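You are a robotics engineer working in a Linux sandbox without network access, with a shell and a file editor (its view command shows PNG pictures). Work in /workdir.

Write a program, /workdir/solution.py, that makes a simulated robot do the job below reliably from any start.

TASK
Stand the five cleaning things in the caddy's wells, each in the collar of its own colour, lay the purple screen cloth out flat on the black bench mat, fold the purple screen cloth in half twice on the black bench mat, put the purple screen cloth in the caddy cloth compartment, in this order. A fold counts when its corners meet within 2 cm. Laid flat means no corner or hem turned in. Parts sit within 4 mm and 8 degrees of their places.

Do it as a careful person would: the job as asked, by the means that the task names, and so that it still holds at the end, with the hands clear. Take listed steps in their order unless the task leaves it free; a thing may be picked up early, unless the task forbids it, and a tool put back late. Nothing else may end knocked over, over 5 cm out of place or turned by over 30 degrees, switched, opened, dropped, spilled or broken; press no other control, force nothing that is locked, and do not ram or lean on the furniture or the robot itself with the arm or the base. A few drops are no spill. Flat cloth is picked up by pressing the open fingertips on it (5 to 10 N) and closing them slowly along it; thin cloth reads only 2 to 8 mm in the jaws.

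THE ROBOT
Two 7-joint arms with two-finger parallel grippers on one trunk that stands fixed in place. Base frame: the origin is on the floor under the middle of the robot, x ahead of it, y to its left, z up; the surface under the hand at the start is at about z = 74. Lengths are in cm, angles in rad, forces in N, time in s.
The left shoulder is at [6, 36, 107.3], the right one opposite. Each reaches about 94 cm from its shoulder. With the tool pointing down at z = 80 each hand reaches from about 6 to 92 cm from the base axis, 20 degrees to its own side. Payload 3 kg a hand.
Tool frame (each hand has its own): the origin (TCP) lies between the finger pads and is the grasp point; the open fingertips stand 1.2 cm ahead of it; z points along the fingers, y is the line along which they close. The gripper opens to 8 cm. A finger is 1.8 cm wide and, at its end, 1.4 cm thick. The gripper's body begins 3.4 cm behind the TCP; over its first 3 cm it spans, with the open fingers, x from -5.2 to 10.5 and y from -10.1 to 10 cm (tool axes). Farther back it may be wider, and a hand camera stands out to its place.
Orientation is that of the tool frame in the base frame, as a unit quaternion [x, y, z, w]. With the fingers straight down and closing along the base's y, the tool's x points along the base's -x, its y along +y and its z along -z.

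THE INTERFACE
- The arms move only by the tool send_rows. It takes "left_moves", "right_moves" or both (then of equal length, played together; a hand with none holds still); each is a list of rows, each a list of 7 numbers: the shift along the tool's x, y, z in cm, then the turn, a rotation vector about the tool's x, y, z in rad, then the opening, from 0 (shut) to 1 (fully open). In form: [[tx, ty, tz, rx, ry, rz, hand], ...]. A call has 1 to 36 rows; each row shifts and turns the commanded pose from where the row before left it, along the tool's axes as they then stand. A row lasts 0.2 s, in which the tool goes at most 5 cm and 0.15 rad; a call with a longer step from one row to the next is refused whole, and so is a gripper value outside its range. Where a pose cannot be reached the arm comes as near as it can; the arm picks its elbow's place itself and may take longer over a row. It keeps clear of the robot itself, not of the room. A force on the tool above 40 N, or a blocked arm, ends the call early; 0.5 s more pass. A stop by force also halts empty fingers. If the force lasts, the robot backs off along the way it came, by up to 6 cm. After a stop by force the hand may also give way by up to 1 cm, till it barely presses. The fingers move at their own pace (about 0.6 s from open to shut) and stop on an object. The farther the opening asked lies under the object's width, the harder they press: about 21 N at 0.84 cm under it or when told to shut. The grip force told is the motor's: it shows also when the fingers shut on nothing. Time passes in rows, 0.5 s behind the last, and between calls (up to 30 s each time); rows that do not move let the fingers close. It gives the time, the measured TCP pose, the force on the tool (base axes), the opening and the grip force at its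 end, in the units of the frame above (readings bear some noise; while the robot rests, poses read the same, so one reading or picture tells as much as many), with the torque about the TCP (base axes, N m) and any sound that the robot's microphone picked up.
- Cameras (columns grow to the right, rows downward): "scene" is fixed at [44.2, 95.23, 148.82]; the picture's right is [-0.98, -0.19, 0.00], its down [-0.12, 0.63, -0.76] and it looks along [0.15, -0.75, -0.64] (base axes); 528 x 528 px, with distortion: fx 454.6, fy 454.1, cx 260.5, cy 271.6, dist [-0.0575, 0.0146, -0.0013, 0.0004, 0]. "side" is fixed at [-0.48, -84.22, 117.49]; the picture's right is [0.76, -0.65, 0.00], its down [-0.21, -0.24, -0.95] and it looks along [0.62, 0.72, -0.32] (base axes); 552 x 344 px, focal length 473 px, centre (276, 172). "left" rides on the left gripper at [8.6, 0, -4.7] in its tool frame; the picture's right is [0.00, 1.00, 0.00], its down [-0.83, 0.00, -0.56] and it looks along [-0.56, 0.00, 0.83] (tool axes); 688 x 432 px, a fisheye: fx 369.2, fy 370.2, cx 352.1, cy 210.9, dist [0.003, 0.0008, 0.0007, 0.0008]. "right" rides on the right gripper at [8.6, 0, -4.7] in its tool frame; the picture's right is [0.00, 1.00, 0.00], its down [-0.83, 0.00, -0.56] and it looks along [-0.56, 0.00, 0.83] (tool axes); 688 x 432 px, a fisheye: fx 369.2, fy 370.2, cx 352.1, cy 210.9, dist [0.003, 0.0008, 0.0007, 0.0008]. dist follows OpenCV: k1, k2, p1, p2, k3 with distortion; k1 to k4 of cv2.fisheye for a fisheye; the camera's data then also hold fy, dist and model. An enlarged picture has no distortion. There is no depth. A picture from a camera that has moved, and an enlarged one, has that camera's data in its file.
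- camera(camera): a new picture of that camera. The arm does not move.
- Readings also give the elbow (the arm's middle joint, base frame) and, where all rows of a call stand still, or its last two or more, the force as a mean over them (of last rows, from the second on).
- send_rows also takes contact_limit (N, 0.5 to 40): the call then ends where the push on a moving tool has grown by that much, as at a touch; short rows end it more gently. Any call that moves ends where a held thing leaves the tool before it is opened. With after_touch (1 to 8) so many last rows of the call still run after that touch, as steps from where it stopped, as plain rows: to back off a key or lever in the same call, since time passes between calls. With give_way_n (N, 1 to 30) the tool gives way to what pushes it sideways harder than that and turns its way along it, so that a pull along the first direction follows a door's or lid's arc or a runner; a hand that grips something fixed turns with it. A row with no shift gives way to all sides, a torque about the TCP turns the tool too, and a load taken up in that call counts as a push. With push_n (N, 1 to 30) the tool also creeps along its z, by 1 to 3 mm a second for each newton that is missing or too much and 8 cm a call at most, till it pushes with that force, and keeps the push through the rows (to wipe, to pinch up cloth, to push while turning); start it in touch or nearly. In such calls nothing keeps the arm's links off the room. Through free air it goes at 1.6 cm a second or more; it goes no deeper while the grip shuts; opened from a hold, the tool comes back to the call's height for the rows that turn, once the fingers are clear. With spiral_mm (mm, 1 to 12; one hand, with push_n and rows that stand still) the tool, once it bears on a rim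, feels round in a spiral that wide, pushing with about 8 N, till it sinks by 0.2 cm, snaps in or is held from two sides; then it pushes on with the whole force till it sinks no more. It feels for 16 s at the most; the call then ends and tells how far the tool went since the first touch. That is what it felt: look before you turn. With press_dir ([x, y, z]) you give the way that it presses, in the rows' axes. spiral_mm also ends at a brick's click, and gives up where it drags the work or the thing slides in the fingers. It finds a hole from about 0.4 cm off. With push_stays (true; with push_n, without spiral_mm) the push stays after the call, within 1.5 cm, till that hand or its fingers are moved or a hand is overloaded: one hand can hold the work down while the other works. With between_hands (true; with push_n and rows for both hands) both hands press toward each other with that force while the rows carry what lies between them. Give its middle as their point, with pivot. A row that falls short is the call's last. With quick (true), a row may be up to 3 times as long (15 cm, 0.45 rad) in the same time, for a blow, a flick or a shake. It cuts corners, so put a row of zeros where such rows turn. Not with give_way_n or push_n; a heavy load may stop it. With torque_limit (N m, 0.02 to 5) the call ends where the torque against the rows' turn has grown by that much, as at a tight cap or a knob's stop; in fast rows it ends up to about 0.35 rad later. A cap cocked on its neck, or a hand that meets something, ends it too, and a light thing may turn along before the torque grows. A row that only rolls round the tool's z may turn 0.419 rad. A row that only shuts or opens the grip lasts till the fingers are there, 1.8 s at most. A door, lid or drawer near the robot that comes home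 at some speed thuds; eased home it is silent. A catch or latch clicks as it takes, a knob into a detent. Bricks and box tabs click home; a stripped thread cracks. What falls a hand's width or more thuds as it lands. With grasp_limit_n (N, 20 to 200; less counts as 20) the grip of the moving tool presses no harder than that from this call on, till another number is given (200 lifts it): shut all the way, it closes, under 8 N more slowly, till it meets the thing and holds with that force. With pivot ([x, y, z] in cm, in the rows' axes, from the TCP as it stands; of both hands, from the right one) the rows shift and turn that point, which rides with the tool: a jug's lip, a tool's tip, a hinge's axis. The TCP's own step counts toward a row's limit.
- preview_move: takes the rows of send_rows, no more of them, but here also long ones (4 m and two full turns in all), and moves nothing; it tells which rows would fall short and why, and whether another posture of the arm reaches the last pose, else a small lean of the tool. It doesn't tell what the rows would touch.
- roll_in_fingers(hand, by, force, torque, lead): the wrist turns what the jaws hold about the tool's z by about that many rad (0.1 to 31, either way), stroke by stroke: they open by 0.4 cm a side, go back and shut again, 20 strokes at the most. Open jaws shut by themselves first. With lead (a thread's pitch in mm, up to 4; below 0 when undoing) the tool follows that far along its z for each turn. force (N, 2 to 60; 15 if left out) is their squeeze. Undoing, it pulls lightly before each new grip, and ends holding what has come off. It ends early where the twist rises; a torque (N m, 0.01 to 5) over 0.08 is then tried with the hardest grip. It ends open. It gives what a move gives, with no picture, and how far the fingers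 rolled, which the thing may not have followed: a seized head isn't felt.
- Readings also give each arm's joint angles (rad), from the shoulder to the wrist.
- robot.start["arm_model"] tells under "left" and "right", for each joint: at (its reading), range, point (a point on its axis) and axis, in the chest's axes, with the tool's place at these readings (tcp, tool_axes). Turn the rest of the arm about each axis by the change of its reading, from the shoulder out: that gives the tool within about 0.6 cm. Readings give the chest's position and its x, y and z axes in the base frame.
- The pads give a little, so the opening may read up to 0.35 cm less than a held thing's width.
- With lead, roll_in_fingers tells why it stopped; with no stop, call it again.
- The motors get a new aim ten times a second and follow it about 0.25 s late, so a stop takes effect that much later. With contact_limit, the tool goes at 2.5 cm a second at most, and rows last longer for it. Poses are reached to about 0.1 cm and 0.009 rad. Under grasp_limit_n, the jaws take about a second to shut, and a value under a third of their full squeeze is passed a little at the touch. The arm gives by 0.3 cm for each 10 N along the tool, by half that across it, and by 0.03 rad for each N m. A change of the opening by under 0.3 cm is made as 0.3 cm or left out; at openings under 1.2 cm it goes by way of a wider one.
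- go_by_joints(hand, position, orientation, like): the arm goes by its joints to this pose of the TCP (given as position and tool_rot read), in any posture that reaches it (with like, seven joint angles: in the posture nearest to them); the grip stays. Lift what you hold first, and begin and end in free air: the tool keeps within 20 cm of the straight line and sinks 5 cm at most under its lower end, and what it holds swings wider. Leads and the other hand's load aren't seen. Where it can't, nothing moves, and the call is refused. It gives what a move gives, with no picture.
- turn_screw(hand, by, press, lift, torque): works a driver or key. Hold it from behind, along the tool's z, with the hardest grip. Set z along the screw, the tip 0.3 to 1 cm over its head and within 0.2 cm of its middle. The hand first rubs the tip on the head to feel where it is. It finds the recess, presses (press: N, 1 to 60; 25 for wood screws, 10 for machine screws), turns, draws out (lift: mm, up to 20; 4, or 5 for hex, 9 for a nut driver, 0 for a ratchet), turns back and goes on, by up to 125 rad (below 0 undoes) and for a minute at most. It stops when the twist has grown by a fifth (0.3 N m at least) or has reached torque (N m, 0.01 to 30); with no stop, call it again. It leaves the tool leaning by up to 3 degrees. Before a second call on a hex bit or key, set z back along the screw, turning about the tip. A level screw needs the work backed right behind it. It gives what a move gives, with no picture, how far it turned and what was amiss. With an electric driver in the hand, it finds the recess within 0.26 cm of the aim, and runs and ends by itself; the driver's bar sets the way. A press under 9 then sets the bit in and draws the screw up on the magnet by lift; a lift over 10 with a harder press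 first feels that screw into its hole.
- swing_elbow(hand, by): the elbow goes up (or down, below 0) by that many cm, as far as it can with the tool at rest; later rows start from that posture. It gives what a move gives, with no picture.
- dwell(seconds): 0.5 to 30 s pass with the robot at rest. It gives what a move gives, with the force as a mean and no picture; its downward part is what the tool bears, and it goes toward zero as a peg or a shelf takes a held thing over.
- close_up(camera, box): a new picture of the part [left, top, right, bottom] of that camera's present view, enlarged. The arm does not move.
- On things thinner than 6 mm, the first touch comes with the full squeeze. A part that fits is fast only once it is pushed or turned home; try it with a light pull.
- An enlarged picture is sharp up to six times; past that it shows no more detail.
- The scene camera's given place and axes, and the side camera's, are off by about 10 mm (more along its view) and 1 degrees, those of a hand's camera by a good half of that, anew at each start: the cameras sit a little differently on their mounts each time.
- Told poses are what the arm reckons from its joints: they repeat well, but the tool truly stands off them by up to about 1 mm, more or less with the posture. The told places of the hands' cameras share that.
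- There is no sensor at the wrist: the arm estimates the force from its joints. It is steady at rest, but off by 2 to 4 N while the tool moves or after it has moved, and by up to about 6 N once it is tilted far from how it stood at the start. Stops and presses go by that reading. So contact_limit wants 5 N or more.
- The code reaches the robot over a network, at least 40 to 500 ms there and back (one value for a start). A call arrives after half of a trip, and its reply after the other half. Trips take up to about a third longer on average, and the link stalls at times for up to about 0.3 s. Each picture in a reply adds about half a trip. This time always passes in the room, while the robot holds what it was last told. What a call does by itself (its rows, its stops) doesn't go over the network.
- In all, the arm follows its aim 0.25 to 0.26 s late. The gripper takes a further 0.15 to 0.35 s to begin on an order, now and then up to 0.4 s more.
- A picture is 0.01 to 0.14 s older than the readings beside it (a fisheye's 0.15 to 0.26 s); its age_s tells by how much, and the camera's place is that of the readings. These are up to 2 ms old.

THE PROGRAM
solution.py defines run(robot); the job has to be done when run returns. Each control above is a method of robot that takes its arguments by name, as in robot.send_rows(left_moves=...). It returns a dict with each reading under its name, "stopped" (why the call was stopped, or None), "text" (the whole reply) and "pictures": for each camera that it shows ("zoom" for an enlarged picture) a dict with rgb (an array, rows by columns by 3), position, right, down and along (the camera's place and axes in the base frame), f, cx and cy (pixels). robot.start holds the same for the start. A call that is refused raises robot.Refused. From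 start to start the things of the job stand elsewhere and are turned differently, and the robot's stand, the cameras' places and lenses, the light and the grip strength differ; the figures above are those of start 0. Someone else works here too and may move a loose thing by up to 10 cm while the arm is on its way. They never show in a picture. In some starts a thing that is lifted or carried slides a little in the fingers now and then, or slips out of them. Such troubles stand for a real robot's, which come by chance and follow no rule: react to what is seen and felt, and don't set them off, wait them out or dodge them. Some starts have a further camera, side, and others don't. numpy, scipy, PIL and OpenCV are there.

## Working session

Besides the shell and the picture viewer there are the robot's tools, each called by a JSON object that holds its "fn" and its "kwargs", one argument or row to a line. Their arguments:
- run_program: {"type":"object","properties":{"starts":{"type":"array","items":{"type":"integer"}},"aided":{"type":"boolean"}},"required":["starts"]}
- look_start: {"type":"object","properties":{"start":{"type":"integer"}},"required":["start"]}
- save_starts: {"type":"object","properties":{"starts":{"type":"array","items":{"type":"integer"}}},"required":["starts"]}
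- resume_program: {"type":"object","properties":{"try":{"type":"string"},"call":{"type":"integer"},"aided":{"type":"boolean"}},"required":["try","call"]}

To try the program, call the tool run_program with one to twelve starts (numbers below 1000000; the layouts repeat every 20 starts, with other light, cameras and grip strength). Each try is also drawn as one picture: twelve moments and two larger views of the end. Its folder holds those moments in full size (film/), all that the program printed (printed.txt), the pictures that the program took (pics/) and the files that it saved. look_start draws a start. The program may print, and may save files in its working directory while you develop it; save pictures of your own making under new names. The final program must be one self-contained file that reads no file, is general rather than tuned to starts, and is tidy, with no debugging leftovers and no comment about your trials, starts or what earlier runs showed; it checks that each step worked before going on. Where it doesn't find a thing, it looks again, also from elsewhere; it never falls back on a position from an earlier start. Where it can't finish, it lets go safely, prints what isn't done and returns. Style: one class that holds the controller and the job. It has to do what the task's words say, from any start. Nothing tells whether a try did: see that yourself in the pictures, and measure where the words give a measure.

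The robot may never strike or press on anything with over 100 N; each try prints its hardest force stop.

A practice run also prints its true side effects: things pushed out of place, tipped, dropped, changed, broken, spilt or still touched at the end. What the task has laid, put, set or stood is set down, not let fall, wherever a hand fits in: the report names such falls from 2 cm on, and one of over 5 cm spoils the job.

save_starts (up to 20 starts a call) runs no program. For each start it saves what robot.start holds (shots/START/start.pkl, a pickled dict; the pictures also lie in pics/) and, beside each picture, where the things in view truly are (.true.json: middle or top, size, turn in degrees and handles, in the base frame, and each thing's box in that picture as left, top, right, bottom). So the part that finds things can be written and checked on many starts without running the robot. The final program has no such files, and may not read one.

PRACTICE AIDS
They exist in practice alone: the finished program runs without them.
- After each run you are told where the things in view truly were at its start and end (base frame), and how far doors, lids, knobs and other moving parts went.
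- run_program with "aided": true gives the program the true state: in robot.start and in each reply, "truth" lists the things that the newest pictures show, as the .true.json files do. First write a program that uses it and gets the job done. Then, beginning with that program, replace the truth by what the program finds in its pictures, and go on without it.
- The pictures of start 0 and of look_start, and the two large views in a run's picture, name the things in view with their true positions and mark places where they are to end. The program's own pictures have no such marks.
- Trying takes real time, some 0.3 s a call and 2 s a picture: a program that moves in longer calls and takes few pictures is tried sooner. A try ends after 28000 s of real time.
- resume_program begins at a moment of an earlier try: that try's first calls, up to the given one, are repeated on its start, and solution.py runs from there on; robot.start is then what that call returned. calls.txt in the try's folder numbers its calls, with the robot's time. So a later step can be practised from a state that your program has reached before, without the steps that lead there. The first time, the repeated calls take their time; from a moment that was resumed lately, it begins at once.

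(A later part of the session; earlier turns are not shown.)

{"fn": "run_program", "kwargs": {
  "starts": [40,41,42,43,44,45,46,47,48,49,50,51],
  "aided": true
}}

```text
start 40: the program ran to its end; ended at 1401 s after 607 calls; force stops 0; side effects: sc cloth is still touched; picture: runs/055_start40/film.png
truly, at the start (base frame, cm): blue screen spray middle [46.2, -47.1, 79.5], turned -112.0 degrees; red screen brush middle [45.6, 38.8, 78.5], turned -114.0 degrees; green polish jar middle [47.3, 32.2, 76.9], turned 23.0 degrees; yellow swab tube middle [47.9, -37.4, 78.0], turned 66.0 degrees; orange dust blower middle [80.0, -42.7, 79.2], turned -68.0 degrees; purple screen cloth middle [64.8, -40.8, 76.1], its own corners [[56.8, -34.7, 76.5], [64.1, -39.6, 74.1], [70.8, -41.8, 74.1], [63.9, -32.5, 74.1]], 19% lying open; black bench mat top [66.5, -4.0, 74.0], turned -90.0 degrees; caddy cloth compartment top [62.6, 38.5, 74.5], turned 90.0 degrees; screen care caddy middle [65.2, 38.5, 75.5], turned -90.0 degrees; caddy leaflet middle [89.5, 47.3, 87.3], turned -91.0 degrees
truly, at the end (base frame, cm): blue screen spray middle [75.1, 45.9, 80.0], turned -114.0 degrees; red screen brush middle [75.1, 42.1, 79.0], turned -113.0 degrees; green polish jar middle [75.3, 38.2, 77.4], turned -66.0 degrees; yellow swab tube middle [75.1, 34.3, 78.5], turned 132.0 degrees; orange dust blower middle [75.1, 30.7, 79.7], turned -65.0 degrees; purple screen cloth middle [58.3, -12.0, 99.4], its own corners [[57.5, -12.2, 81.8], [64.8, -15.0, 90.7], [65.7, -12.5, 106.4], [58.2, -16.3, 90.5]], 10% lying open; black bench mat top [66.5, -4.0, 74.0], turned -90.0 degrees; caddy cloth compartment top [62.6, 38.5, 74.5], turned 90.0 degrees

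start 41: the program ran to its end; ended at 700 s after 300 calls; force stops 0; side effects: none; picture: runs/055_start41/film.png
truly, at the start (base frame, cm): blue screen spray middle [52.9, -37.1, 79.5], turned 47.0 degrees; red screen brush middle [52.3, 38.4, 78.5], turned -95.0 degrees; green polish jar middle [54.9, 53.0, 76.9], turned -134.0 degrees; yellow swab tube middle [50.2, -42.6, 78.0], turned 51.0 degrees; orange dust blower middle [78.0, -52.9, 79.2], turned 18.0 degrees; purple screen cloth middle [65.9, -50.5, 76.0], its own corners [[61.2, -40.0, 76.0], [65.8, -48.4, 74.1], [73.6, -52.0, 74.1], [67.4, -43.0, 74.5]], 21% lying open; black bench mat top [71.5, -4.0, 74.0], turned -90.0 degrees; caddy cloth compartment top [67.6, 38.5, 74.5], turned 90.0 degrees; screen care caddy middle [70.2, 38.5, 75.5], turned -90.0 degrees
truly, at the end (base frame, cm): blue screen spray middle [80.1, 45.9, 80.0], turned 46.0 degrees; red screen brush middle [80.2, 42.1, 79.0], turned -95.0 degrees; green polish jar middle [80.1, 38.3, 77.4], turned -134.0 degrees; yellow swab tube middle [80.1, 34.3, 78.5], turned -8.0 degrees; orange dust blower middle [80.1, 30.7, 79.7], turned 18.0 degrees; purple screen cloth middle [68.1, 38.3, 74.8], its own corners [[75.9, 31.2, 74.9], [74.8, 31.2, 74.6], [75.4, 30.9, 74.7], [75.8, 30.9, 74.8]], 26% lying open; black bench mat top [71.5, -4.0, 74.0], turned -90.0 degrees; caddy cloth compartment top [67.6, 38.5, 74.5], turned 90.0 degrees; grey replacement remote middle [58.7, 60.5, 74.9], turned 2.0 degrees; screen care caddy middle [70.2, 38.5, 75.5], turned -90.0 degrees
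truly, parts that move: brown carton right bottom flap turns from 90 (shut) to 0 (open) degrees: -0 at the start, -0 to -0 on the way, -0 at the end; brown carton right wall turns from 90 (shut) to 0 (open) degrees: 2 at the start, 2 to 2 on the way, 2 at the end; brown carton back bottom flap turns from 90 (shut) to 0 (open) degrees: 0 at the start, 0 to 0 on the way, 0 at the end; brown carton back wall turns from 90 (shut) to 0 (open) degrees: 178 at the start, 178 to 178 on the way, 178 at the end; brown carton back top flap turns from 90 (shut) to 0 (open) degrees: 0 at the start, 0 to 0 on the way, 0 at the end

start 42: the program ran to its end; ended at 956 s after 378 calls; force stops 0; side effects: none; picture: runs/055_start42/film.png
truly, at the start (base frame, cm): blue screen spray middle [50.7, -37.6, 79.5], turned -101.0 degrees; red screen brush middle [47.1, 37.7, 78.5], turned -71.0 degrees; green polish jar middle [51.1, 57.5, 76.9], turned -166.0 degrees; yellow swab tube middle [52.6, -44.4, 78.0], turned 46.0 degrees; orange dust blower middle [86.7, -31.6, 79.2], turned -87.0 degrees; purple screen cloth middle [60.8, -35.6, 76.1], its own corners [[55.7, -24.7, 75.7], [60.4, -33.3, 74.1], [66.3, -41.8, 74.1], [66.5, -28.1, 74.2]], 23% lying open; black bench mat top [66.4, 1.0, 74.0], turned -90.0 degrees; caddy cloth compartment top [62.6, 43.5, 74.5], turned 90.0 degrees; screen care caddy middle [65.2, 43.5, 75.5], turned -90.0 degrees; caddy leaflet middle [89.6, 54.0, 87.3], turned -90.0 degrees
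truly, at the end (base frame, cm): blue screen spray middle [75.1, 50.9, 80.0], turned -98.0 degrees; red screen brush middle [75.2, 47.1, 79.0], turned -70.0 degrees; green polish jar middle [75.2, 43.2, 77.4], turned -152.0 degrees; yellow swab tube middle [75.2, 39.3, 78.5], turned -43.0 degrees; orange dust blower middle [75.2, 35.7, 79.7], turned -87.0 degrees; purple screen cloth middle [62.3, 43.3, 74.8], its own corners [[69.4, 36.0, 74.6], [69.1, 36.2, 75.1], [69.5, 35.8, 75.1], [69.7, 35.6, 75.0]], 26% lying open; black bench mat top [66.4, 1.0, 74.0], turned -90.0 degrees; caddy cloth compartment top [62.6, 43.5, 74.5], turned 90.0 degrees; screen care caddy middle [65.2, 43.5, 75.5], turned -90.0 degrees; grey replacement remote middle [53.7, 65.5, 74.9], turned 2.0 degrees
truly, parts that move: brown carton right bottom flap turns from 90 (shut) to 0 (open) degrees: -0 at the start, -0 to -0 on the way, -0 at the end; brown carton right wall turns from 90 (shut) to 0 (open) degrees: 2 at the start, 2 to 2 on the way, 2 at the end; brown carton back bottom flap turns from 90 (shut) to 0 (open) degrees: 0 at the start, 0 to 0 on the way, 0 at the end; brown carton back wall turns from 90 (shut) to 0 (open) degrees: 178 at the start, 178 to 178 on the way, 178 at the end; brown carton back top flap turns from 90 (shut) to 0 (open) degrees: 0 at the start, 0 to 0 on the way, 0 at the end

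start 43: the program ran to its end; ended at 737 s after 302 calls; force stops 0; side effects: none; picture: runs/055_start43/film.png
truly, at the start (base frame, cm): blue screen spray middle [52.3, -22.3, 79.5], turned 48.0 degrees; red screen brush middle [54.4, 56.0, 78.5], turned -82.0 degrees; green polish jar middle [53.0, 45.2, 76.9], turned -123.0 degrees; yellow swab tube middle [55.7, -29.6, 78.0], turned 136.0 degrees; orange dust blower middle [80.6, -28.7, 79.2], turned 29.0 degrees; purple screen cloth middle [70.9, -33.5, 75.9], its own corners [[67.1, -23.6, 76.6], [70.9, -31.4, 74.1], [77.2, -35.2, 74.1], [69.5, -25.7, 77.5]], 21% lying open; black bench mat top [71.4, 11.0, 74.0], turned -90.0 degrees; caddy cloth compartment top [67.6, 53.5, 74.5], turned 90.0 degrees
truly, at the end (base frame, cm): blue screen spray middle [80.2, 60.9, 80.0], turned 46.0 degrees; red screen brush middle [80.1, 57.1, 79.0], turned -82.0 degrees; green polish jar middle [80.1, 53.2, 77.4], turned -153.0 degrees; yellow swab tube middle [80.1, 49.2, 78.5], turned 46.0 degrees; orange dust blower middle [80.2, 45.6, 79.7], turned 29.0 degrees; purple screen cloth middle [67.5, 53.9, 74.8], its own corners [[74.9, 46.4, 74.8], [74.0, 46.6, 74.6], [74.5, 46.0, 74.7], [74.8, 46.2, 74.7]], 26% lying open; black bench mat top [71.4, 11.0, 74.0], turned -90.0 degrees; caddy cloth compartment top [67.6, 53.5, 74.5], turned 90.0 degrees; green signal board middle [63.2, -64.0, 76.3], turned 0.0 degrees; screen care caddy middle [70.2, 53.5, 75.5], turned -90.0 degrees

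start 44: the program ran to its end; ended at 1401 s after 556 calls; force stops 0; side effects: sc cloth is still touched; picture: runs/055_start44/film.png
truly, at the start (base frame, cm): blue screen spray middle [47.3, -37.8, 79.5], turned 33.0 degrees; red screen brush middle [49.3, 45.7, 78.5], turned -85.0 degrees; green polish jar middle [47.3, 37.3, 76.9], turned -100.0 degrees; yellow swab tube middle [45.0, -48.3, 78.0], turned 116.0 degrees; orange dust blower middle [91.5, -34.7, 79.2], turned 56.0 degrees; purple screen cloth middle [66.7, -43.5, 76.2], its own corners [[62.6, -32.7, 76.5], [68.1, -41.2, 74.1], [72.1, -45.5, 74.2], [63.6, -35.9, 78.2]], 18% lying open; black bench mat top [66.4, 1.0, 74.0], turned -90.0 degrees; caddy cloth compartment top [62.6, 43.5, 74.5], turned 90.0 degrees; screen care caddy middle [65.2, 43.5, 75.5], turned -90.0 degrees
truly, at the end (base frame, cm): blue screen spray middle [75.1, 50.9, 80.0], turned 33.0 degrees; red screen brush middle [75.2, 47.1, 79.0], turned -84.0 degrees; green polish jar middle [75.1, 43.3, 77.4], turned -146.0 degrees; yellow swab tube middle [75.1, 39.2, 78.5], turned 86.0 degrees; orange dust blower middle [75.2, 35.7, 79.7], turned 57.0 degrees; purple screen cloth middle [69.6, 0.4, 74.7], its own corners [[68.2, 20.0, 75.6], [58.4, 1.0, 74.0], [73.5, -21.2, 76.2], [60.9, 3.4, 75.2]], 35% lying open; black bench mat top [66.4, 1.0, 74.0], turned -90.0 degrees; caddy cloth compartment top [62.6, 43.5, 74.5], turned 90.0 degrees; backlight pan middle [63.5, 1.0, 45.3], turned -90.0 degrees; green job board middle [70.7, 1.0, 44.0], turned -90.0 degrees; short light strip middle [63.9, -18.4, 45.6], turned -180.0 degrees; white support pin middle [46.9, -7.1, 45.4], turned 90.0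 degrees; green feed bar middle [46.9, 14.0, 45.7], turned 0.0 degrees; short light strip middle [63.9, 20.4, 45.6], turned 0.0 degrees; black end rail middle [63.7, -27.8, 44.6], turned -90.0 degrees; white support pin middle [46.9, -11.7, 45.4], turned 90.0 degrees

start 45: the program ran to its end; ended at 698 s after 336 calls; force stops 0; side effects: none; picture: runs/055_start45/film.png
truly, at the start (base frame, cm): blue screen spray middle [42.6, -49.8, 79.5], turned 140.0 degrees; red screen brush middle [40.3, 33.4, 78.5], turned -108.0 degrees; green polish jar middle [41.0, 24.0, 76.9], turned 14.0 degrees; yellow swab tube middle [48.1, -45.1, 78.0], turned -30.0 degrees; orange dust blower middle [79.8, -52.2, 79.2], turned -153.0 degrees; purple screen cloth middle [58.5, -49.2, 75.9], its own corners [[55.4, -37.4, 77.5], [58.3, -46.9, 74.1], [64.1, -52.7, 74.2], [60.7, -40.8, 75.2]], 23% lying open; black bench mat top [61.5, -9.0, 74.0], turned -90.0 degrees; caddy cloth compartment top [57.6, 33.5, 74.5], turned 90.0 degrees; screen care caddy middle [60.2, 33.5, 75.5], turned -90.0 degrees
truly, at the end (base frame, cm): blue screen spray middle [70.1, 40.8, 80.0], turned 137.0 degrees; red screen brush middle [70.2, 37.1, 79.0], turned -109.0 degrees; green polish jar middle [70.3, 33.2, 77.4], turned -46.0 degrees; yellow swab tube middle [70.1, 29.2, 78.5], turned 60.0 degrees; orange dust blower middle [70.2, 25.7, 79.7], turned -153.0 degrees; purple screen cloth middle [57.7, 33.0, 74.8], its own corners [[65.2, 25.3, 74.6], [65.1, 25.5, 74.7], [65.7, 25.9, 75.0], [64.5, 25.9, 74.6]], 26% lying open; black bench mat top [61.5, -9.0, 74.0], turned -90.0 degrees; caddy cloth compartment top [57.6, 33.5, 74.5], turned 90.0 degrees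; grey replacement remote middle [48.7, 55.5, 74.9], turned 2.0 degrees; screen care caddy middle [60.2, 33.5, 75.5], turned -90.0 degrees; red tape gun middle [56.0, 66.1, 76.9], turned 0.0 degrees

start 46: the program ran to its end; ended at 882 s after 403 calls; force stops 0; side effects: none; picture: runs/055_start46/film.png
truly, at the start (base frame, cm): blue screen spray middle [41.9, -36.0, 79.5], turned -177.0 degrees; red screen brush middle [41.7, 42.8, 78.5], turned -81.0 degrees; green polish jar middle [38.6, 28.2, 76.9], turned -177.0 degrees; yellow swab tube middle [40.5, -48.4, 78.0], turned 146.0 degrees; orange dust blower middle [88.9, -40.8, 79.2], turned -153.0 degrees; purple screen cloth middle [59.6, -49.7, 75.7], its own corners [[55.7, -39.7, 76.6], [58.5, -48.1, 74.1], [64.8, -50.8, 74.1], [61.3, -42.2, 74.4]], 22% lying open; black bench mat top [61.4, -4.0, 74.0], turned -90.0 degrees; caddy cloth compartment top [57.6, 38.5, 74.5], turned 90.0 degrees; screen care caddy middle [60.2, 38.5, 75.5], turned -90.0 degrees
truly, at the end (base frame, cm): blue screen spray middle [70.1, 45.9, 80.0], turned -175.0 degrees; red screen brush middle [70.2, 42.1, 79.0], turned -82.0 degrees; green polish jar middle [70.1, 38.3, 77.4], turned -177.0 degrees; yellow swab tube middle [70.2, 34.3, 78.5], turned -12.0 degrees; orange dust blower middle [70.2, 30.7, 79.7], turned -140.0 degrees; purple screen cloth middle [58.0, 38.2, 74.8], its own corners [[65.9, 31.2, 74.9], [64.5, 30.9, 74.6], [65.4, 30.6, 74.8], [65.7, 30.8, 74.8]], 27% lying open; black bench mat top [61.4, -4.0, 74.0], turned -90.0 degrees; caddy cloth compartment top [57.6, 38.5, 74.5], turned 90.0 degrees; screen care caddy middle [60.2, 38.5, 75.5], turned -90.0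 degrees; grey replacement remote middle [48.7, 60.5, 74.9], turned 2.0 degrees; red tape gun middle [56.1, 71.0, 76.9], turned 0.0 degrees

start 47: the program ran to its end; ended at 701 s after 314 calls; force stops 0; side effects: none; picture: runs/055_start47/film.png
truly, at the start (base frame, cm): blue screen spray middle [49.1, -35.5, 79.5], turned 11.0 degrees; red screen brush middle [47.2, 45.0, 78.5], turned -73.0 degrees; green polish jar middle [45.9, 50.3, 76.9], turned 178.0 degrees; yellow swab tube middle [73.3, -47.1, 78.0], turned -119.0 degrees; orange dust blower middle [85.0, -34.5, 79.2], turned -141.0 degrees; purple screen cloth middle [60.2, -44.7, 76.0], its own corners [[55.2, -34.9, 76.9], [61.2, -42.7, 74.1], [67.1, -46.8, 74.1], [60.3, -38.4, 76.3]], 19% lying open; black bench mat top [66.4, 1.0, 74.0], turned -90.0 degrees; caddy cloth compartment top [62.6, 43.5, 74.5], turned 90.0 degrees; screen care caddy middle [65.2, 43.5, 75.5], turned -90.0 degrees
truly, at the end (base frame, cm): blue screen spray middle [75.1, 50.9, 80.0], turned 11.0 degrees; red screen brush middle [75.2, 47.1, 79.0], turned -73.0 degrees; green polish jar middle [75.1, 43.3, 77.4], turned -122.0 degrees; yellow swab tube middle [75.1, 39.3, 78.5], turned -119.0 degrees; orange dust blower middle [75.2, 35.7, 79.7], turned -141.0 degrees; purple screen cloth middle [62.4, 44.0, 74.8], its own corners [[69.9, 36.5, 74.9], [68.8, 36.5, 74.6], [69.4, 36.0, 74.8], [69.9, 36.3, 74.8]], 27% lying open; black bench mat top [66.4, 1.0, 74.0], turned -90.0 degrees; caddy cloth compartment top [62.6, 43.5, 74.5], turned 90.0 degrees; screen care caddy middle [65.2, 43.5, 75.5], turned -90.0 degrees; grey replacement remote middle [53.7, 65.5, 74.9], turned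 2.0 degrees
truly, parts that move: brown carton right bottom flap turns from 90 (shut) to 0 (open) degrees: -0 at the start, -0 to -0 on the way, -0 at the end; brown carton right wall turns from 90 (shut) to 0 (open) degrees: 2 at the start, 2 to 2 on the way, 2 at the end

start 48: the program ran to its end; ended at 776 s after 366 calls; force stops 1, the hardest at 50 N; side effects: none; picture: runs/055_start48/film.png
truly, at the start (base frame, cm): blue screen spray middle [45.0, -40.4, 79.5], turned 75.0 degrees; red screen brush middle [44.3, 36.8, 78.5], turned -84.0 degrees; green polish jar middle [48.6, 53.1, 76.9], turned 142.0 degrees; yellow swab tube middle [40.5, -45.1, 78.0], turned 85.0 degrees; orange dust blower middle [71.6, -41.3, 79.2], turned 130.0 degrees; purple screen cloth middle [60.8, -41.1, 76.2], its own corners [[52.2, -34.9, 76.1], [59.9, -39.4, 74.1], [68.0, -42.3, 74.1], [59.4, -32.7, 74.7]], 20% lying open; black bench mat top [61.5, -4.0, 74.0], turned -90.0 degrees; caddy cloth compartment top [57.6, 38.5, 74.5], turned 90.0 degrees; screen care caddy middle [60.2, 38.5, 75.5], turned -90.0 degrees; caddy leaflet middle [84.4, 38.3, 87.3], turned -90.0 degrees
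truly, at the end (base frame, cm): blue screen spray middle [70.1, 46.0, 80.0], turned 79.0 degrees; red screen brush middle [70.1, 42.1, 79.0], turned -83.0 degrees; green polish jar middle [70.2, 38.3, 77.4], turned -174.0 degrees; yellow swab tube middle [70.1, 34.2, 78.5], turned 164.0 degrees; orange dust blower middle [70.3, 30.7, 79.7], turned 131.0 degrees; purple screen cloth middle [57.6, 38.8, 74.9], its own corners [[64.4, 31.1, 74.7], [64.5, 31.7, 74.6], [65.0, 31.3, 74.9], [64.8, 31.0, 74.9]], 25% lying open; black bench mat top [61.5, -4.0, 74.0], turned -90.0 degrees; caddy cloth compartment top [57.6, 38.5, 74.5], turned 90.0 degrees; screen care caddy middle [60.2, 38.5, 75.5], turned -90.0 degrees; grey replacement remote middle [48.7, 60.5, 74.9], turned 2.0 degrees; red tape gun middle [56.0, 71.1, 76.9], turned 0.0 degrees
truly, parts that move: brown carton right bottom flap turns from 90 (shut) to 0 (open) degrees: -0 at the start, -0 to -0 on the way, -0 at the end; brown carton right wall turns from 90 (shut) to 0 (open) degrees: 2 at the start, 2 to 2 on the way, 2 at the end; brown carton back bottom flap turns from 90 (shut) to 0 (open) degrees: 0 at the start, 0 to 0 on the way, 0 at the end; brown carton back wall turns from 90 (shut) to 0 (open) degrees: 178 at the start, 178 to 178 on the way, 178 at the end; brown carton back top flap turns from 90 (shut) to 0 (open) degrees: 0 at the start, 0 to 0 on the way, 0 at the end

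start 49: the program ran to its end; ended at 1401 s after 586 calls; force stops 0; side effects: sc cloth is still touched; picture: runs/055_start49/film.png
truly, at the start (base frame, cm): blue screen spray middle [36.8, -44.6, 79.5], turned 125.0 degrees; red screen brush middle [36.2, 27.3, 78.5], turned -118.0 degrees; green polish jar middle [36.4, 42.0, 76.9], turned 132.0 degrees; yellow swab tube middle [37.6, -54.9, 78.0], turned 137.0 degrees; orange dust blower middle [70.1, -44.0, 79.2], turned 25.0 degrees; purple screen cloth middle [54.7, -46.3, 76.6], its own corners [[47.7, -37.8, 75.5], [53.1, -46.2, 74.1], [62.5, -48.8, 74.2], [48.9, -40.1, 77.5]], 16% lying open; black bench mat top [56.5, -9.0, 74.0], turned -90.0 degrees; caddy cloth compartment top [52.6, 33.5, 74.5], turned 90.0 degrees; caddy leaflet middle [79.7, 38.1, 87.3], turned -91.0 degrees; screen care caddy middle [55.2, 33.5, 75.5], turned -90.0 degrees
truly, at the end (base frame, cm): blue screen spray middle [65.1, 41.0, 80.0], turned 50.0 degrees; red screen brush middle [65.2, 37.2, 79.0], turned 167.0 degrees; green polish jar middle [65.1, 33.3, 77.4], turned -153.0 degrees; yellow swab tube middle [65.1, 29.3, 78.5], turned 92.0 degrees; orange dust blower middle [65.1, 25.7, 79.7], turned 26.0 degrees; purple screen cloth middle [45.1, -4.9, 74.2], its own corners [[38.0, -20.7, 74.1], [38.1, -19.7, 75.3], [37.8, 10.6, 75.0], [38.2, 10.6, 74.8]], 49% lying open; black bench mat top [56.5, -9.0, 74.0], turned -90.0 degrees; caddy cloth compartment top [52.6, 33.5, 74.5], turned 90.0 degrees; white support pin middle [36.9, -12.5, 45.4], turned 90.0 degrees; backlight pan middle [53.5, -9.0, 45.3], turned -90.0 degrees; green feed bar middle [36.9, 4.0, 45.7], turned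 0.0 degrees; white support pin middle [36.9, -17.1, 45.4], turned 90.0 degrees; green job board middle [60.7, -9.0, 44.0], turned -90.0 degrees; short light strip middle [53.9, 10.4, 45.6], turned 0.0 degrees; white support pin middle [36.9, -21.7, 45.4], turned 90.0 degrees; short light strip middle [53.9, 15.0, 45.6], turned -180.0 degrees
truly, parts that move: brown carton right bottom flap turns from 90 (shut) to 0 (open) degrees: -0 at the start, -0 to -0 on the way, -0 at the end; brown carton right wall turns from 90 (shut) to 0 (open) degrees: 2 at the start, 2 to 2 on the way, 2 at the end

start 50: the program ran to its end; ended at 748 s after 334 calls; force stops 0; side effects: none; picture: runs/055_start50/film.png
truly, at the start (base frame, cm): blue screen spray middle [56.6, -24.3, 79.5], turned -117.0 degrees; red screen brush middle [52.1, 57.4, 78.5], turned -97.0 degrees; green polish jar middle [49.5, 46.8, 76.9], turned 10.0 degrees; yellow swab tube middle [58.4, -37.7, 78.0], turned 145.0 degrees; orange dust blower middle [80.7, -26.3, 79.2], turned -57.0 degrees; purple screen cloth middle [68.5, -34.3, 75.7], its own corners [[63.3, -23.7, 75.9], [67.3, -31.1, 74.1], [77.1, -40.3, 74.1], [71.5, -26.5, 74.2]], 25% lying open; black bench mat top [71.4, 11.0, 74.0], turned -90.0 degrees; caddy cloth compartment top [67.6, 53.5, 74.5], turned 90.0 degrees; screen care caddy middle [70.2, 53.5, 75.5], turned -90.0 degrees
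truly, at the end (base frame, cm): blue screen spray middle [80.2, 60.9, 80.0], turned -116.0 degrees; red screen brush middle [80.2, 57.0, 79.0], turned -98.0 degrees; green polish jar middle [80.1, 53.3, 77.4], turned -20.0 degrees; yellow swab tube middle [80.2, 49.3, 78.5], turned 153.0 degrees; orange dust blower middle [80.2, 45.7, 79.7], turned -57.0 degrees; purple screen cloth middle [67.4, 53.9, 74.8], its own corners [[74.5, 46.0, 74.6], [74.7, 46.3, 74.7], [74.6, 46.6, 75.0], [74.1, 46.4, 74.6]], 26% lying open; black bench mat top [71.4, 11.0, 74.0], turned -90.0 degrees; caddy cloth compartment top [67.6, 53.5, 74.5], turned 90.0 degrees; green signal board middle [63.2, -64.0, 76.3], turned 0.0 degrees; screen care caddy middle [70.2, 53.5, 75.5], turned -90.0 degrees; brown supply board middle [63.2, -73.0, 76.8], turned 0.0 degrees

start 51: the program ran to its end; ended at 797 s after 356 calls; force stops 0; side effects: none; picture: runs/055_start51/film.png
truly, at the start (base frame, cm): blue screen spray middle [51.3, -39.4, 79.5], turned 42.0 degrees; red screen brush middle [46.5, 35.5, 78.5], turned -110.0 degrees; green polish jar middle [47.9, 49.7, 76.9], turned 70.0 degrees; yellow swab tube middle [50.8, -32.0, 78.0], turned 141.0 degrees; orange dust blower middle [84.8, -34.6, 79.2], turned 163.0 degrees; purple screen cloth middle [61.3, -40.0, 75.9], its own corners [[54.5, -30.9, 75.9], [61.8, -39.1, 74.1], [66.6, -44.5, 74.1], [64.1, -29.7, 74.1]], 24% lying open; black bench mat top [66.4, 1.0, 74.0], turned -90.0 degrees; caddy cloth compartment top [62.6, 43.5, 74.5], turned 90.0 degrees; screen care caddy middle [65.2, 43.5, 75.5], turned -90.0 degrees; caddy leaflet middle [89.9, 55.1, 87.3], turned -89.0 degrees
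truly, at the end (base frame, cm): blue screen spray middle [75.1, 51.0, 80.0], turned 44.0 degrees; red screen brush middle [75.1, 47.0, 79.0], turned -114.0 degrees; green polish jar middle [75.1, 43.3, 77.4], turned 70.0 degrees; yellow swab tube middle [75.2, 39.3, 78.5], turned -159.0 degrees; orange dust blower middle [75.1, 35.7, 79.7], turned 163.0 degrees; purple screen cloth middle [63.1, 43.4, 74.8], its own corners [[70.6, 36.7, 75.0], [69.9, 36.3, 74.7], [70.7, 36.1, 74.8], [70.8, 36.3, 74.9]], 26% lying open; black bench mat top [66.4, 1.0, 74.0], turned -90.0 degrees; caddy cloth compartment top [62.6, 43.5, 74.5], turned 90.0 degrees; screen care caddy middle [65.2, 43.5, 75.5], turned -90.0 degrees; grey replacement remote middle [53.7, 65.5, 74.9], turned 2.0 degrees
truly, parts that move: brown carton right bottom flap turns from 90 (shut) to 0 (open) degrees: -0 at the start, -0 to -0 on the way, -0 at the end
```

```bash
cd /workdir && python3 seq.py 55 200; grep -h STOP runs/055_start48/log.txt; grep -hE "LYING|CARRY|NOT SEAT|INSERT.*False|SEARCH|lower" runs/055_*/log.txt | grep -v HEMS | cut -c1-200
```

```text
start40 | 163:B0(0.19) toss 9/0.2 38/1.1 hold_across s35.2 28/0.4 hold_along s28.3 | 223:B0(0.55) draw_back lay | 235:B0(0.75) toss 18/0.4 39/0.3 hold_across s38.5 30/0.3 hold_along s28.3 | 301:B0(0.77) draw_back lay | 312:B0(1.0) smooth | 320:B0(0.99) smooth | 327:B0(0.99) take_hem s28.5 | 356:B0(0.77) draw_back lay | 368:B0(1.0) smooth | 376:B0(0.98) smooth | 383:B0(0.98) toss 11/0.2 37/1.8 hold_across s36.7 23/0.3 pf hold_along s24.2 !not_hang_open | 458:B0(0.27) toss 10/0.4 38/0.6 hold_across s38.0 29/0.3 hold_along s28.5 | 524:B0(0.76) draw_back lay | 535:B1(0.99) fold_once | 551:B2(0.51)d0.3 fold_again | 578:B3(0.27)d2.1 | 584:B3(0.27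)d2.1 stow | 597:B0(0.27) END1401
start41 | 163:B0(0.21) toss 6/0.2 39/0.6 hold_across s38.3 29/0.1 hold_along s28.3 | 223:B0(0.76) draw_back lay | 234:B1(0.98) fold_once | 250:B2(0.51)d0.3 fold_again | 277:B3(0.26)d1.3 | 284:B3(0.26)d1.3 stow | 297:B3(0.26)d1.1 stock_caddy DONE699 END699
start42 | 163:B0(0.23) toss 3/0.3 LOST 36/1.6 hold_across s36.9 22/0.2 hold_along s22.7 | 223:B0(0.59) draw_back lay | 234:B0(0.74) toss 8/5.0 LOST 38/0.3 hold_across s39.7 25/0.3 hold_along s28.3 | 303:B0(0.78) draw_back lay | 314:B1(0.99) fold_once | 330:B2(0.51)d0.9 fold_again | 357:B3(0.26)d1.3 | 362:B3(0.26)d1.3 stow | 375:B3(0.26)d0.9 stock_caddy DONE956 END956
start43 | 166:B0(0.21) toss 4/0.3 38/0.2 hold_across s39.2 29/0.1 hold_along s28.4 | 227:B0(0.76) draw_back lay | 238:B1(1.0) fold_once | 254:B2(0.51)d0.5 fold_again | 281:B3(0.26)d1.4 | 287:B3(0.26)d1.4 stow | 299:B3(0.26)d0.9 stock_caddy DONE737 END737
start44 | 161:B0(0.18) toss 5/0.2 30/0.3 !not_lie_free | 191:B0(0.28) toss 5/0.3 32/0.7 !not_lie_free | 220:B0(0.33) toss 11/0.4 37/1.9 !had_been_seen | 256:B0(0.41) toss 7/0.3 37/1.4 hold_across s39.0 26/2.9 hold_along s28.6 | 322:B0(0.6) draw_back lay | 334:B0(0.86) draw_back | 346:B0(0.86) draw_back | 358:B0(0.86) toss 7/1.0 36/0.5 hold_across s34.6 20/1.0 !corner_lay_free | 411:B0(0.46) toss 11/0.7 27/8.2 !not_lie_free | 444:B0(0.29) toss 6/1.6 32/0.3 !not_lie_free | 473:B0(0.37) toss 7/1.9 33/0.2 !not_lie_free | 507:B0(0.41) toss 11/1.6 41/0.4 hold_across s35.7 25/0.6 END1400
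start45 | 168:B0(0.23) toss 8/0.5 33/0.5 !not_lie_free | 197:B0(0.34) toss 12/0.3 39/0.7 hold_across s39.0 30/0.4 hold_along s28.3 | 257:B0(0.77) draw_back lay | 269:B1(0.99) fold_once | 285:B2(0.5)d0.4 fold_again | 315:B3(0.25)d1.4 | 321:B3(0.25)d1.4 stow | 333:B3(0.26)d1.3 stock_caddy DONE698 END698
start46 | 264:B0(0.22) toss 14/0.4 39/0.2 hold_across s38.7 30/0.1 hold_along s28.6 | 324:B0(0.76) draw_back lay | 337:B1(1.0) fold_once | 353:B2(0.51)d0.3 fold_again | 381:B3(0.26)d1.1 | 388:B3(0.26)d1.1 stow | 400:B3(0.27)d1.5 stock_caddy DONE882 END882
start47 | 166:B0(0.19) toss 4/0.2 40/0.4 hold_across s39.7 30/0.1 hold_along s28.4 | 226:B0(0.76) draw_back lay | 238:B1(1.0) fold_once | 254:B2(0.5)d0.5 fold_again | 291:B3(0.26)d1.4 | 299:B3(0.26)d1.4 stow | 311:B3(0.27)d1.1 stock_caddy DONE701 END701
start48 | 217:B0(0.2) toss 5/0.6 37/0.2 hold_across s39.1 29/0.2 hold_along s28.3 | 280:B0(0.76) draw_back lay | 291:B1(1.0) fold_once | 307:B2(0.51)d0.4 BLOCK fold_again | 344:B3(0.26)d1.2 | 350:B3(0.26)d1.2 stow | 363:B3(0.25)d0.8 stock_caddy DONE776 END776
start49 | 167:B0(0.16) toss 1/4.0 30/0.4 !not_lie_free | 196:B0(0.33) toss 14/4.5 LOST pf 28/3.9 !not_lie_free | 240:B0(0.34) toss 2/0.3 37/1.9 pf hold_across s36.4 21/1.0 !corner_lay_free | 303:B0(0.47) toss 16/0.2 40/0.2 pf pf pf | 364:B0(0.4) toss 3/0.3 37/0.1 hold_across s36.3 21/0.3 pf hold_along s23.2 !not_hang_open | 439:B0(0.29) toss 12/1.5 34/0.3 hold_across s38.5 25/0.7 hold_along s25.1 | 502:B0(0.57) draw_back lay | 512:B0(0.72) take_hem s28.3 | 539:B0(0.78) draw_back lay | 551:B0(0.99) smooth | 556:B1(1.0) fold_once | 572:B0(0.49) END1401
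start50 | 160:B0(0.25) toss 7/0.7 pf pf pf | 200:B0(0.25) toss 4/0.4 34/1.6 hold_across s34.3 27/0.3 hold_along s26.2 | 261:B0(0.73) draw_back lay | 272:B1(0.98) fold_once | 288:B2(0.51)d0.2 fold_again | 314:B3(0.26)d1.0 | 319:B3(0.26)d1.0 stow | 331:B3(0.26)d0.7 stock_caddy DONE748 END748
start51 | 157:B0(0.24) toss 11/0.2 39/0.3 hold_across s38.9 30/0.1 hold_along s28.5 | 216:B0(0.76) draw_back lay | 227:B1(0.99) pf !not_be_pinched | 243:B0(0.94) smooth | 250:B0(0.94) take_hem s28.4 | 276:B0(0.78) draw_back lay | 287:B1(1.0) fold_once | 304:B2(0.51)d0.3 fold_again | 333:B3(0.27)d1.2 | 341:B3(0.27)d1.2 stow | 353:B3(0.26)d0.9 stock_caddy DONE797 END797
[58 t91] STOP stopped in row 25 (right hand): the held thing left the tool; the commanded pose is now the measured one
[94 t168] STOP stopped in row 6 (left hand): the held thing left the tool; the commanded pose is now the measured one
[335 t713] STOP stopped in row 1 (left hand): the force on the tool passed its limit at 50 N (the readings are from after the stop); the commanded
[23 t37] SEARCH gre
[107 t186]   lower 73.6 reached 74.88 [0.1, -0.7, -0.1]
[64 t114]   CARRY LOST yellow swab tube [47.24, 13.88, 89.18] 0.0
[64 t114] INSERT yel False
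[76 t133] PICK left yel LYING [-19.0, 0.0] [45.02, 14.73, 75.13] -> ok w 2.15 
[89 t166] PICK left yel LYING [-180.0, -42.0] [51.51, 13.98, 75.13] -> ok w 2.19 
[96 t185] PICK left yel LYING [-180.0, -42.0] [51.54, 13.99, 75.13] -> None w 4.69 ([58.7, 1.6, 75.2], 90)
[102 t204] PICK left yel LYING [-54.0, 0.0] [56.36, 4.82, 75.13] -> ok w 2.15 
[114 t236] PICK left yel LYING [-180.0, -42.0] [51.41, 14.04, 75.13] -> ok w 2.19 
[168 t339]   CARRY LOST orange dust blower [72.68, -15.84, 84.91] 0.0
[181 t367] PICK right ora LYING [10.0, 0.0] [77.01, -22.4, 75.32] -> ok w 3.25 
[195 t411] PICK left ora LYING [-180.0, -42.0] [52.73, 14.09, 75.32] -> ok w 0.76 
[58 t91]   CARRY LOST yellow swab tube [47.34, 14.03, 88.91] 0.0
[71 t118] PICK left yel LYING [-95.0, 0.0] [47.03, 10.85, 75.13] -> None w 4.72 ([51.3, 5.8, 75.2], 90)
[73 t119] PICK left yel LYING [-95.0, 0.0] [46.95, 10.99, 75.13] -> None w 4.72 ([51.3, 5.8, 75.2], 90)
[78 t131] PICK left yel LYING [-9.0, 0.0] [55.31, 4.97, 75.13] -> ok w 2.16 
[93 t166] PICK left yel LYING [-180.0, -42.0] [51.46, 13.94, 75.13] -> ok w 2.2 
[103 t191] PICK left yel LYING [-180.0, -42.0] [51.41, 14.17, 75.13] -> ok w 2.2 
[52 t92]   CARRY LOST yellow swab tube [57.5, 13.0, 84.97] 0.0
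```

```bash
cd /workdir && for s in 40 49 51; do echo == $s; grep -E "BOX|LAY4|HEMS|TROUBLE|pinch|STOP" runs/055_start$s/log.txt | cut -c1-230 | tail -n 22; done
```

```text
== 40
[383 t840] BOX 0 at [63.1, -1.7] size [32.4, 32.5] fill 0.96 gaps [0.3, 0.5, 2.3, 0.5] | open 0.98 top 74.9 d [29.3, 29.3, 31.3, 31.4, 41.0, 44.6] z 74.1
[391 t864] pinch ok r 0.19 6.8
[436 t974] pinch FAILED l 0.0 17.3
[450 t1007] TROUBLE the cloth did not hang open
[458 t1022] BOX 0 at [60.9, 1.0] size [15.7, 28.3] fill 0.58 gaps [2.0, 1.1, 1.5, 6.4] | open 0.27 top 77.7 d [4.1, 6.4, 6.7, 22.9, 25.9, 28.5] z 75.5
[466 t1044] pinch ok r 0.27 21.9
[524 t1186] BOX 0 at [52.7, -1.9] size [24.2, 31.8] fill 0.95 gaps [0.3, 0.0, 0.4, 0.4] | open 0.76 top 74.6 d [22.8, 24.6, 30.2, 31.2, 38.7, 38.9] z 74.1
[535 t1210] BOX 1 at [62.0, -1.4] size [32.5, 31.7] fill 0.96 gaps [0.5, 0.4, 0.3, 0.5] | open 0.99 top 74.6 d [31.0, 31.1, 31.5, 31.5, 43.7, 44.8] z 74.1
[542 t1230] pinch ok l 0.24 9.2 r 0.24 6.7
[551 t1257] BOX 2 at [55.4, -2.1] size [16.5, 32.2] fill 0.95 gaps [0.5, 0.5, 0.5, 0.3] | open 0.51 top 75.1 d [0.3, 0.3, 31.4, 31.6, 31.7, 31.9] z 74.2
[551 t1257]   LAY4 strip (0.2 -0.2 0.0) (0.2 31.7 0.0) (0.2 31.4 0.1) max 31.9
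[558 t1272]   HEMS lower 0.08 bare 1.76
[558 t1272]   LAY4 rucked (-0.3 1.5 -0.2) (0.2 31.7 -0.2) (-0.3 30.5 -0.2) max 31.7
[567 t1296] pinch ok l 0.19 22.1 r 0.3 9.3
[570 t1312]   LAY4 held (1.5 -0.1 0.0) (0.0 -0.3 0.2) (1.8 -1.0 0.0) max 2.1
[578 t1328] BOX 3 at [55.9, -1.9] size [17.2, 17.0] fill 0.91 gaps [0.8, 0.6, 0.5, 1.0] | open 0.27 top 75.8 d [0.4, 0.9, 1.5, 1.6, 1.9, 2.1] z 74.3
[578 t1328]   LAY4 box (1.6 -0.1 0.0) (0.1 -0.3 0.2) (1.9 -1.0 0.0) max 2.1
[584 t1338] BOX 3 at [55.9, -1.8] size [17.3, 17.1] fill 0.92 gaps [0.9, 0.7, 0.4, 1.1] | open 0.27 top 75.8 d [0.4, 0.9, 1.5, 1.6, 1.9, 2.1] z 74.3
[584 t1338]   LAY4 box (1.6 -0.1 0.0) (0.1 -0.3 0.2) (1.9 -1.0 0.0) max 2.1
[591 t1352] pinch ok l 0.19 22.0
[597 t1369] BOX 0 at [61.7, 37.8] size [17.1, 19.0] fill 0.86 gaps [0.6, 1.0, 1.3, 1.0] | open 0.27 top 76.4 d [0.4, 1.2, 1.5, 1.5, 2.3, 2.4] z 74.8
[605 t1392] pinch ok l 0.19 22.2
== 49
[296 t661] TROUBLE no neighbouring corner lay free
[303 t677] BOX 0 at [58.7, -5.4] size [18.7, 40.1] fill 0.64 gaps [2.0, 2.3, 1.4, 0.7] | open 0.47 top 77.4 d [8.4, 17.3, 22.5, 24.5, 28.8, 38.5] z 75.8
[311 t699] pinch ok r 0.18 40.6
[337 t769] pinch FAILED l 0.0 32.1
[346 t785] pinch FAILED l 0.0 32.0
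[355 t802] pinch FAILED l 0.0 32.2
[364 t821] BOX 0 at [48.1, -27.6] size [15.5, 40.7] fill 0.62 gaps [0.2, 5.1, 2.3, 0.8] | open 0.4 top 76.6 d [8.3, 17.6, 18.0, 23.5, 25.5, 40.6] z 74.4
[372 t846] pinch ok r 0.22 4.1
[416 t953] pinch FAILED l 0.0 32.4
[431 t991] TROUBLE the cloth did not hang open
[439 t1008] BOX 0 at [49.8, -1.8] size [15.4, 28.8] fill 0.64 gaps [1.8, 0.2, 0.9, 0.2] | open 0.29 top 77.4 d [4.9, 6.4, 9.1, 21.7, 26.9, 27.0] z 75.8
[447 t1030] pinch ok r 0.22 41.4
[502 t1178] BOX 0 at [41.5, -2.3] size [22.7, 27.5] fill 0.85 gaps [0.6, 0.6, 0.2, 1.5] | open 0.57 top 75.9 d [17.4, 24.2, 25.1, 25.1, 27.9, 35.9] z 75.0
[512 t1203] BOX 0 at [52.7, -0.7] size [33.5, 26.3] fill 0.83 gaps [0.6, 0.2, 0.8, 0.9] | open 0.72 top 76.3 d [19.8, 22.8, 26.5, 29.5, 30.5, 39.4] z 74.9
[539 t1281] BOX 0 at [42.5, -5.3] size [24.3, 32.1] fill 0.96 gaps [0.1, 0.3, 0.6, 1.3] | open 0.78 top 75.5 d [24.6, 24.8, 30.6, 30.7, 39.2, 39.4] z 75.5
[551 t1305] BOX 0 at [53.0, -5.7] size [32.6, 32.2] fill 0.96 gaps [0.4, 0.6, 0.5, 1.2] | open 0.99 top 75.5 d [29.5, 30.4, 31.2, 31.6, 43.3, 43.4] z 75.5
[556 t1320] BOX 1 at [53.0, -5.7] size [32.6, 32.1] fill 0.96 gaps [0.5, 0.7, 0.4, 0.5] | open 1.0 top 75.5 d [30.2, 30.6, 31.2, 31.6, 43.4, 44.0] z 75.5
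[563 t1341] pinch ok l 0.22 13.3 r 0.22 16.8
[572 t1369] BOX 0 at [45.3, -4.8] size [16.5, 32.5] fill 0.95 gaps [0.2, 0.5, 1.4, 0.0] | open 0.49 top 75.7 d [0.5, 1.3, 30.7, 31.0, 31.3, 31.6] z 75.3
[572 t1369]   LAY4 strip (0.1 0.6 1.2) (0.2 31.3 0.6) (0.0 31.6 1.0) max 31.6
[580 t1386]   HEMS lower 0.44 bare 1.36
[580 t1386]   LAY4 rucked (0.1 1.0 1.2) (0.2 31.3 0.7) (-0.2 31.3 0.9) max 31.3
== 51
[216 t445] BOX 0 at [52.8, -1.2] size [24.5, 31.8] fill 0.96 gaps [0.1, 0.1, 0.4, 0.1] | open 0.76 top 74.6 d [24.1, 24.8, 29.9, 31.1, 39.1, 39.2] z 74.4
[227 t468] BOX 1 at [62.4, -1.3] size [32.7, 31.8] fill 0.96 gaps [0.7, 0.5, 0.5, 0.1] | open 0.99 top 74.6 d [30.6, 31.2, 31.3, 31.6, 43.7, 44.5] z 74.3
[234 t488] pinch FAILED l 0.2 41.7 r 0.0 31.8
[236 t492] TROUBLE the cloth's sides could not be pinched
[243 t503] BOX 0 at [62.4, -1.0] size [31.2, 32.3] fill 0.94 gaps [1.0, 0.6, 0.7, 0.1] | open 0.94 top 76.4 d [26.9, 30.8, 31.2, 31.4, 42.4, 42.6] z 74.4
[250 t525] BOX 0 at [62.3, -1.0] size [31.2, 32.3] fill 0.94 gaps [1.0, 0.6, 0.6, 0.1] | open 0.94 top 76.4 d [27.0, 30.8, 31.1, 31.4, 42.4, 42.6] z 74.4
[276 t590] BOX 0 at [53.0, -1.9] size [24.8, 32.0] fill 0.96 gaps [0.2, 0.3, 0.5, 0.2] | open 0.78 top 74.5 d [24.3, 24.9, 30.0, 31.4, 39.0, 39.7] z 74.2
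[287 t615] BOX 1 at [62.1, -1.2] size [32.3, 32.2] fill 0.97 gaps [0.8, 0.5, 0.4, 0.3] | open 1.0 top 74.5 d [30.7, 31.3, 31.6, 31.6, 44.0, 44.4] z 74.2
[295 t639] pinch ok l 0.2 42.2 r 0.2 41.8
[304 t667] BOX 2 at [55.5, -2.0] size [16.4, 32.2] fill 0.96 gaps [0.6, 0.5, 0.3, 0.2] | open 0.51 top 74.7 d [0.2, 0.3, 31.1, 31.2, 31.3, 31.4] z 74.2
[304 t667]   LAY4 strip (0.2 0.2 0.1) (0.2 31.4 0.0) (0.3 31.3 0.1) max 31.4
[312 t685]   HEMS lower 0.24 bare 2.0
[312 t685]   LAY4 rucked (0.2 0.6 0.1) (0.2 31.3 0.0) (0.2 30.8 0.1) max 31.3
[322 t713] pinch ok l 0.2 4.9 r 0.4 8.1
[325 t729]   LAY4 held (0.9 0.6 -0.1) (0.0 0.0 0.2) (0.5 0.2 0.2) max 1.1
[333 t746] BOX 3 at [55.8, -1.4] size [16.6, 16.4] fill 0.95 gaps [0.3, 0.4, 1.2, 0.5] | open 0.27 top 75.9 d [0.2, 0.6, 0.6, 0.6, 1.1, 1.2] z 74.4
[333 t746]   LAY4 box (0.9 0.6 -0.1) (0.0 -0.1 0.2) (0.5 0.2 0.2) max 1.2
[341 t761] BOX 3 at [55.9, -1.4] size [16.7, 16.4] fill 0.95 gaps [0.3, 0.4, 1.2, 0.6] | open 0.27 top 75.9 d [0.2, 0.6, 0.6, 0.6, 1.1, 1.2] z 74.4
[341 t761]   LAY4 box (0.9 0.6 -0.1) (0.0 -0.1 0.2) (0.5 0.2 0.2) max 1.2
[347 t774] pinch ok l 0.2 42.3
[353 t792] BOX 3 at [63.0, 43.9] size [16.4, 16.8] fill 0.95 gaps [1.4, 0.2, 0.5, 0.5] | open 0.26 top 76.5 d [0.2, 0.5, 0.6, 0.8, 0.9, 0.9] z 75.0
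[353 t792]   LAY4 box (-0.8 0.2 -0.1) (0.1 0.2 0.1) (-0.1 0.6 0.2) max 0.9
```

```bash
cd /workdir && python3 tv2.py 55 "BOX.*open (0.9|1.0)" 40,49,51 10 7 21
```

```text
(no output)
```

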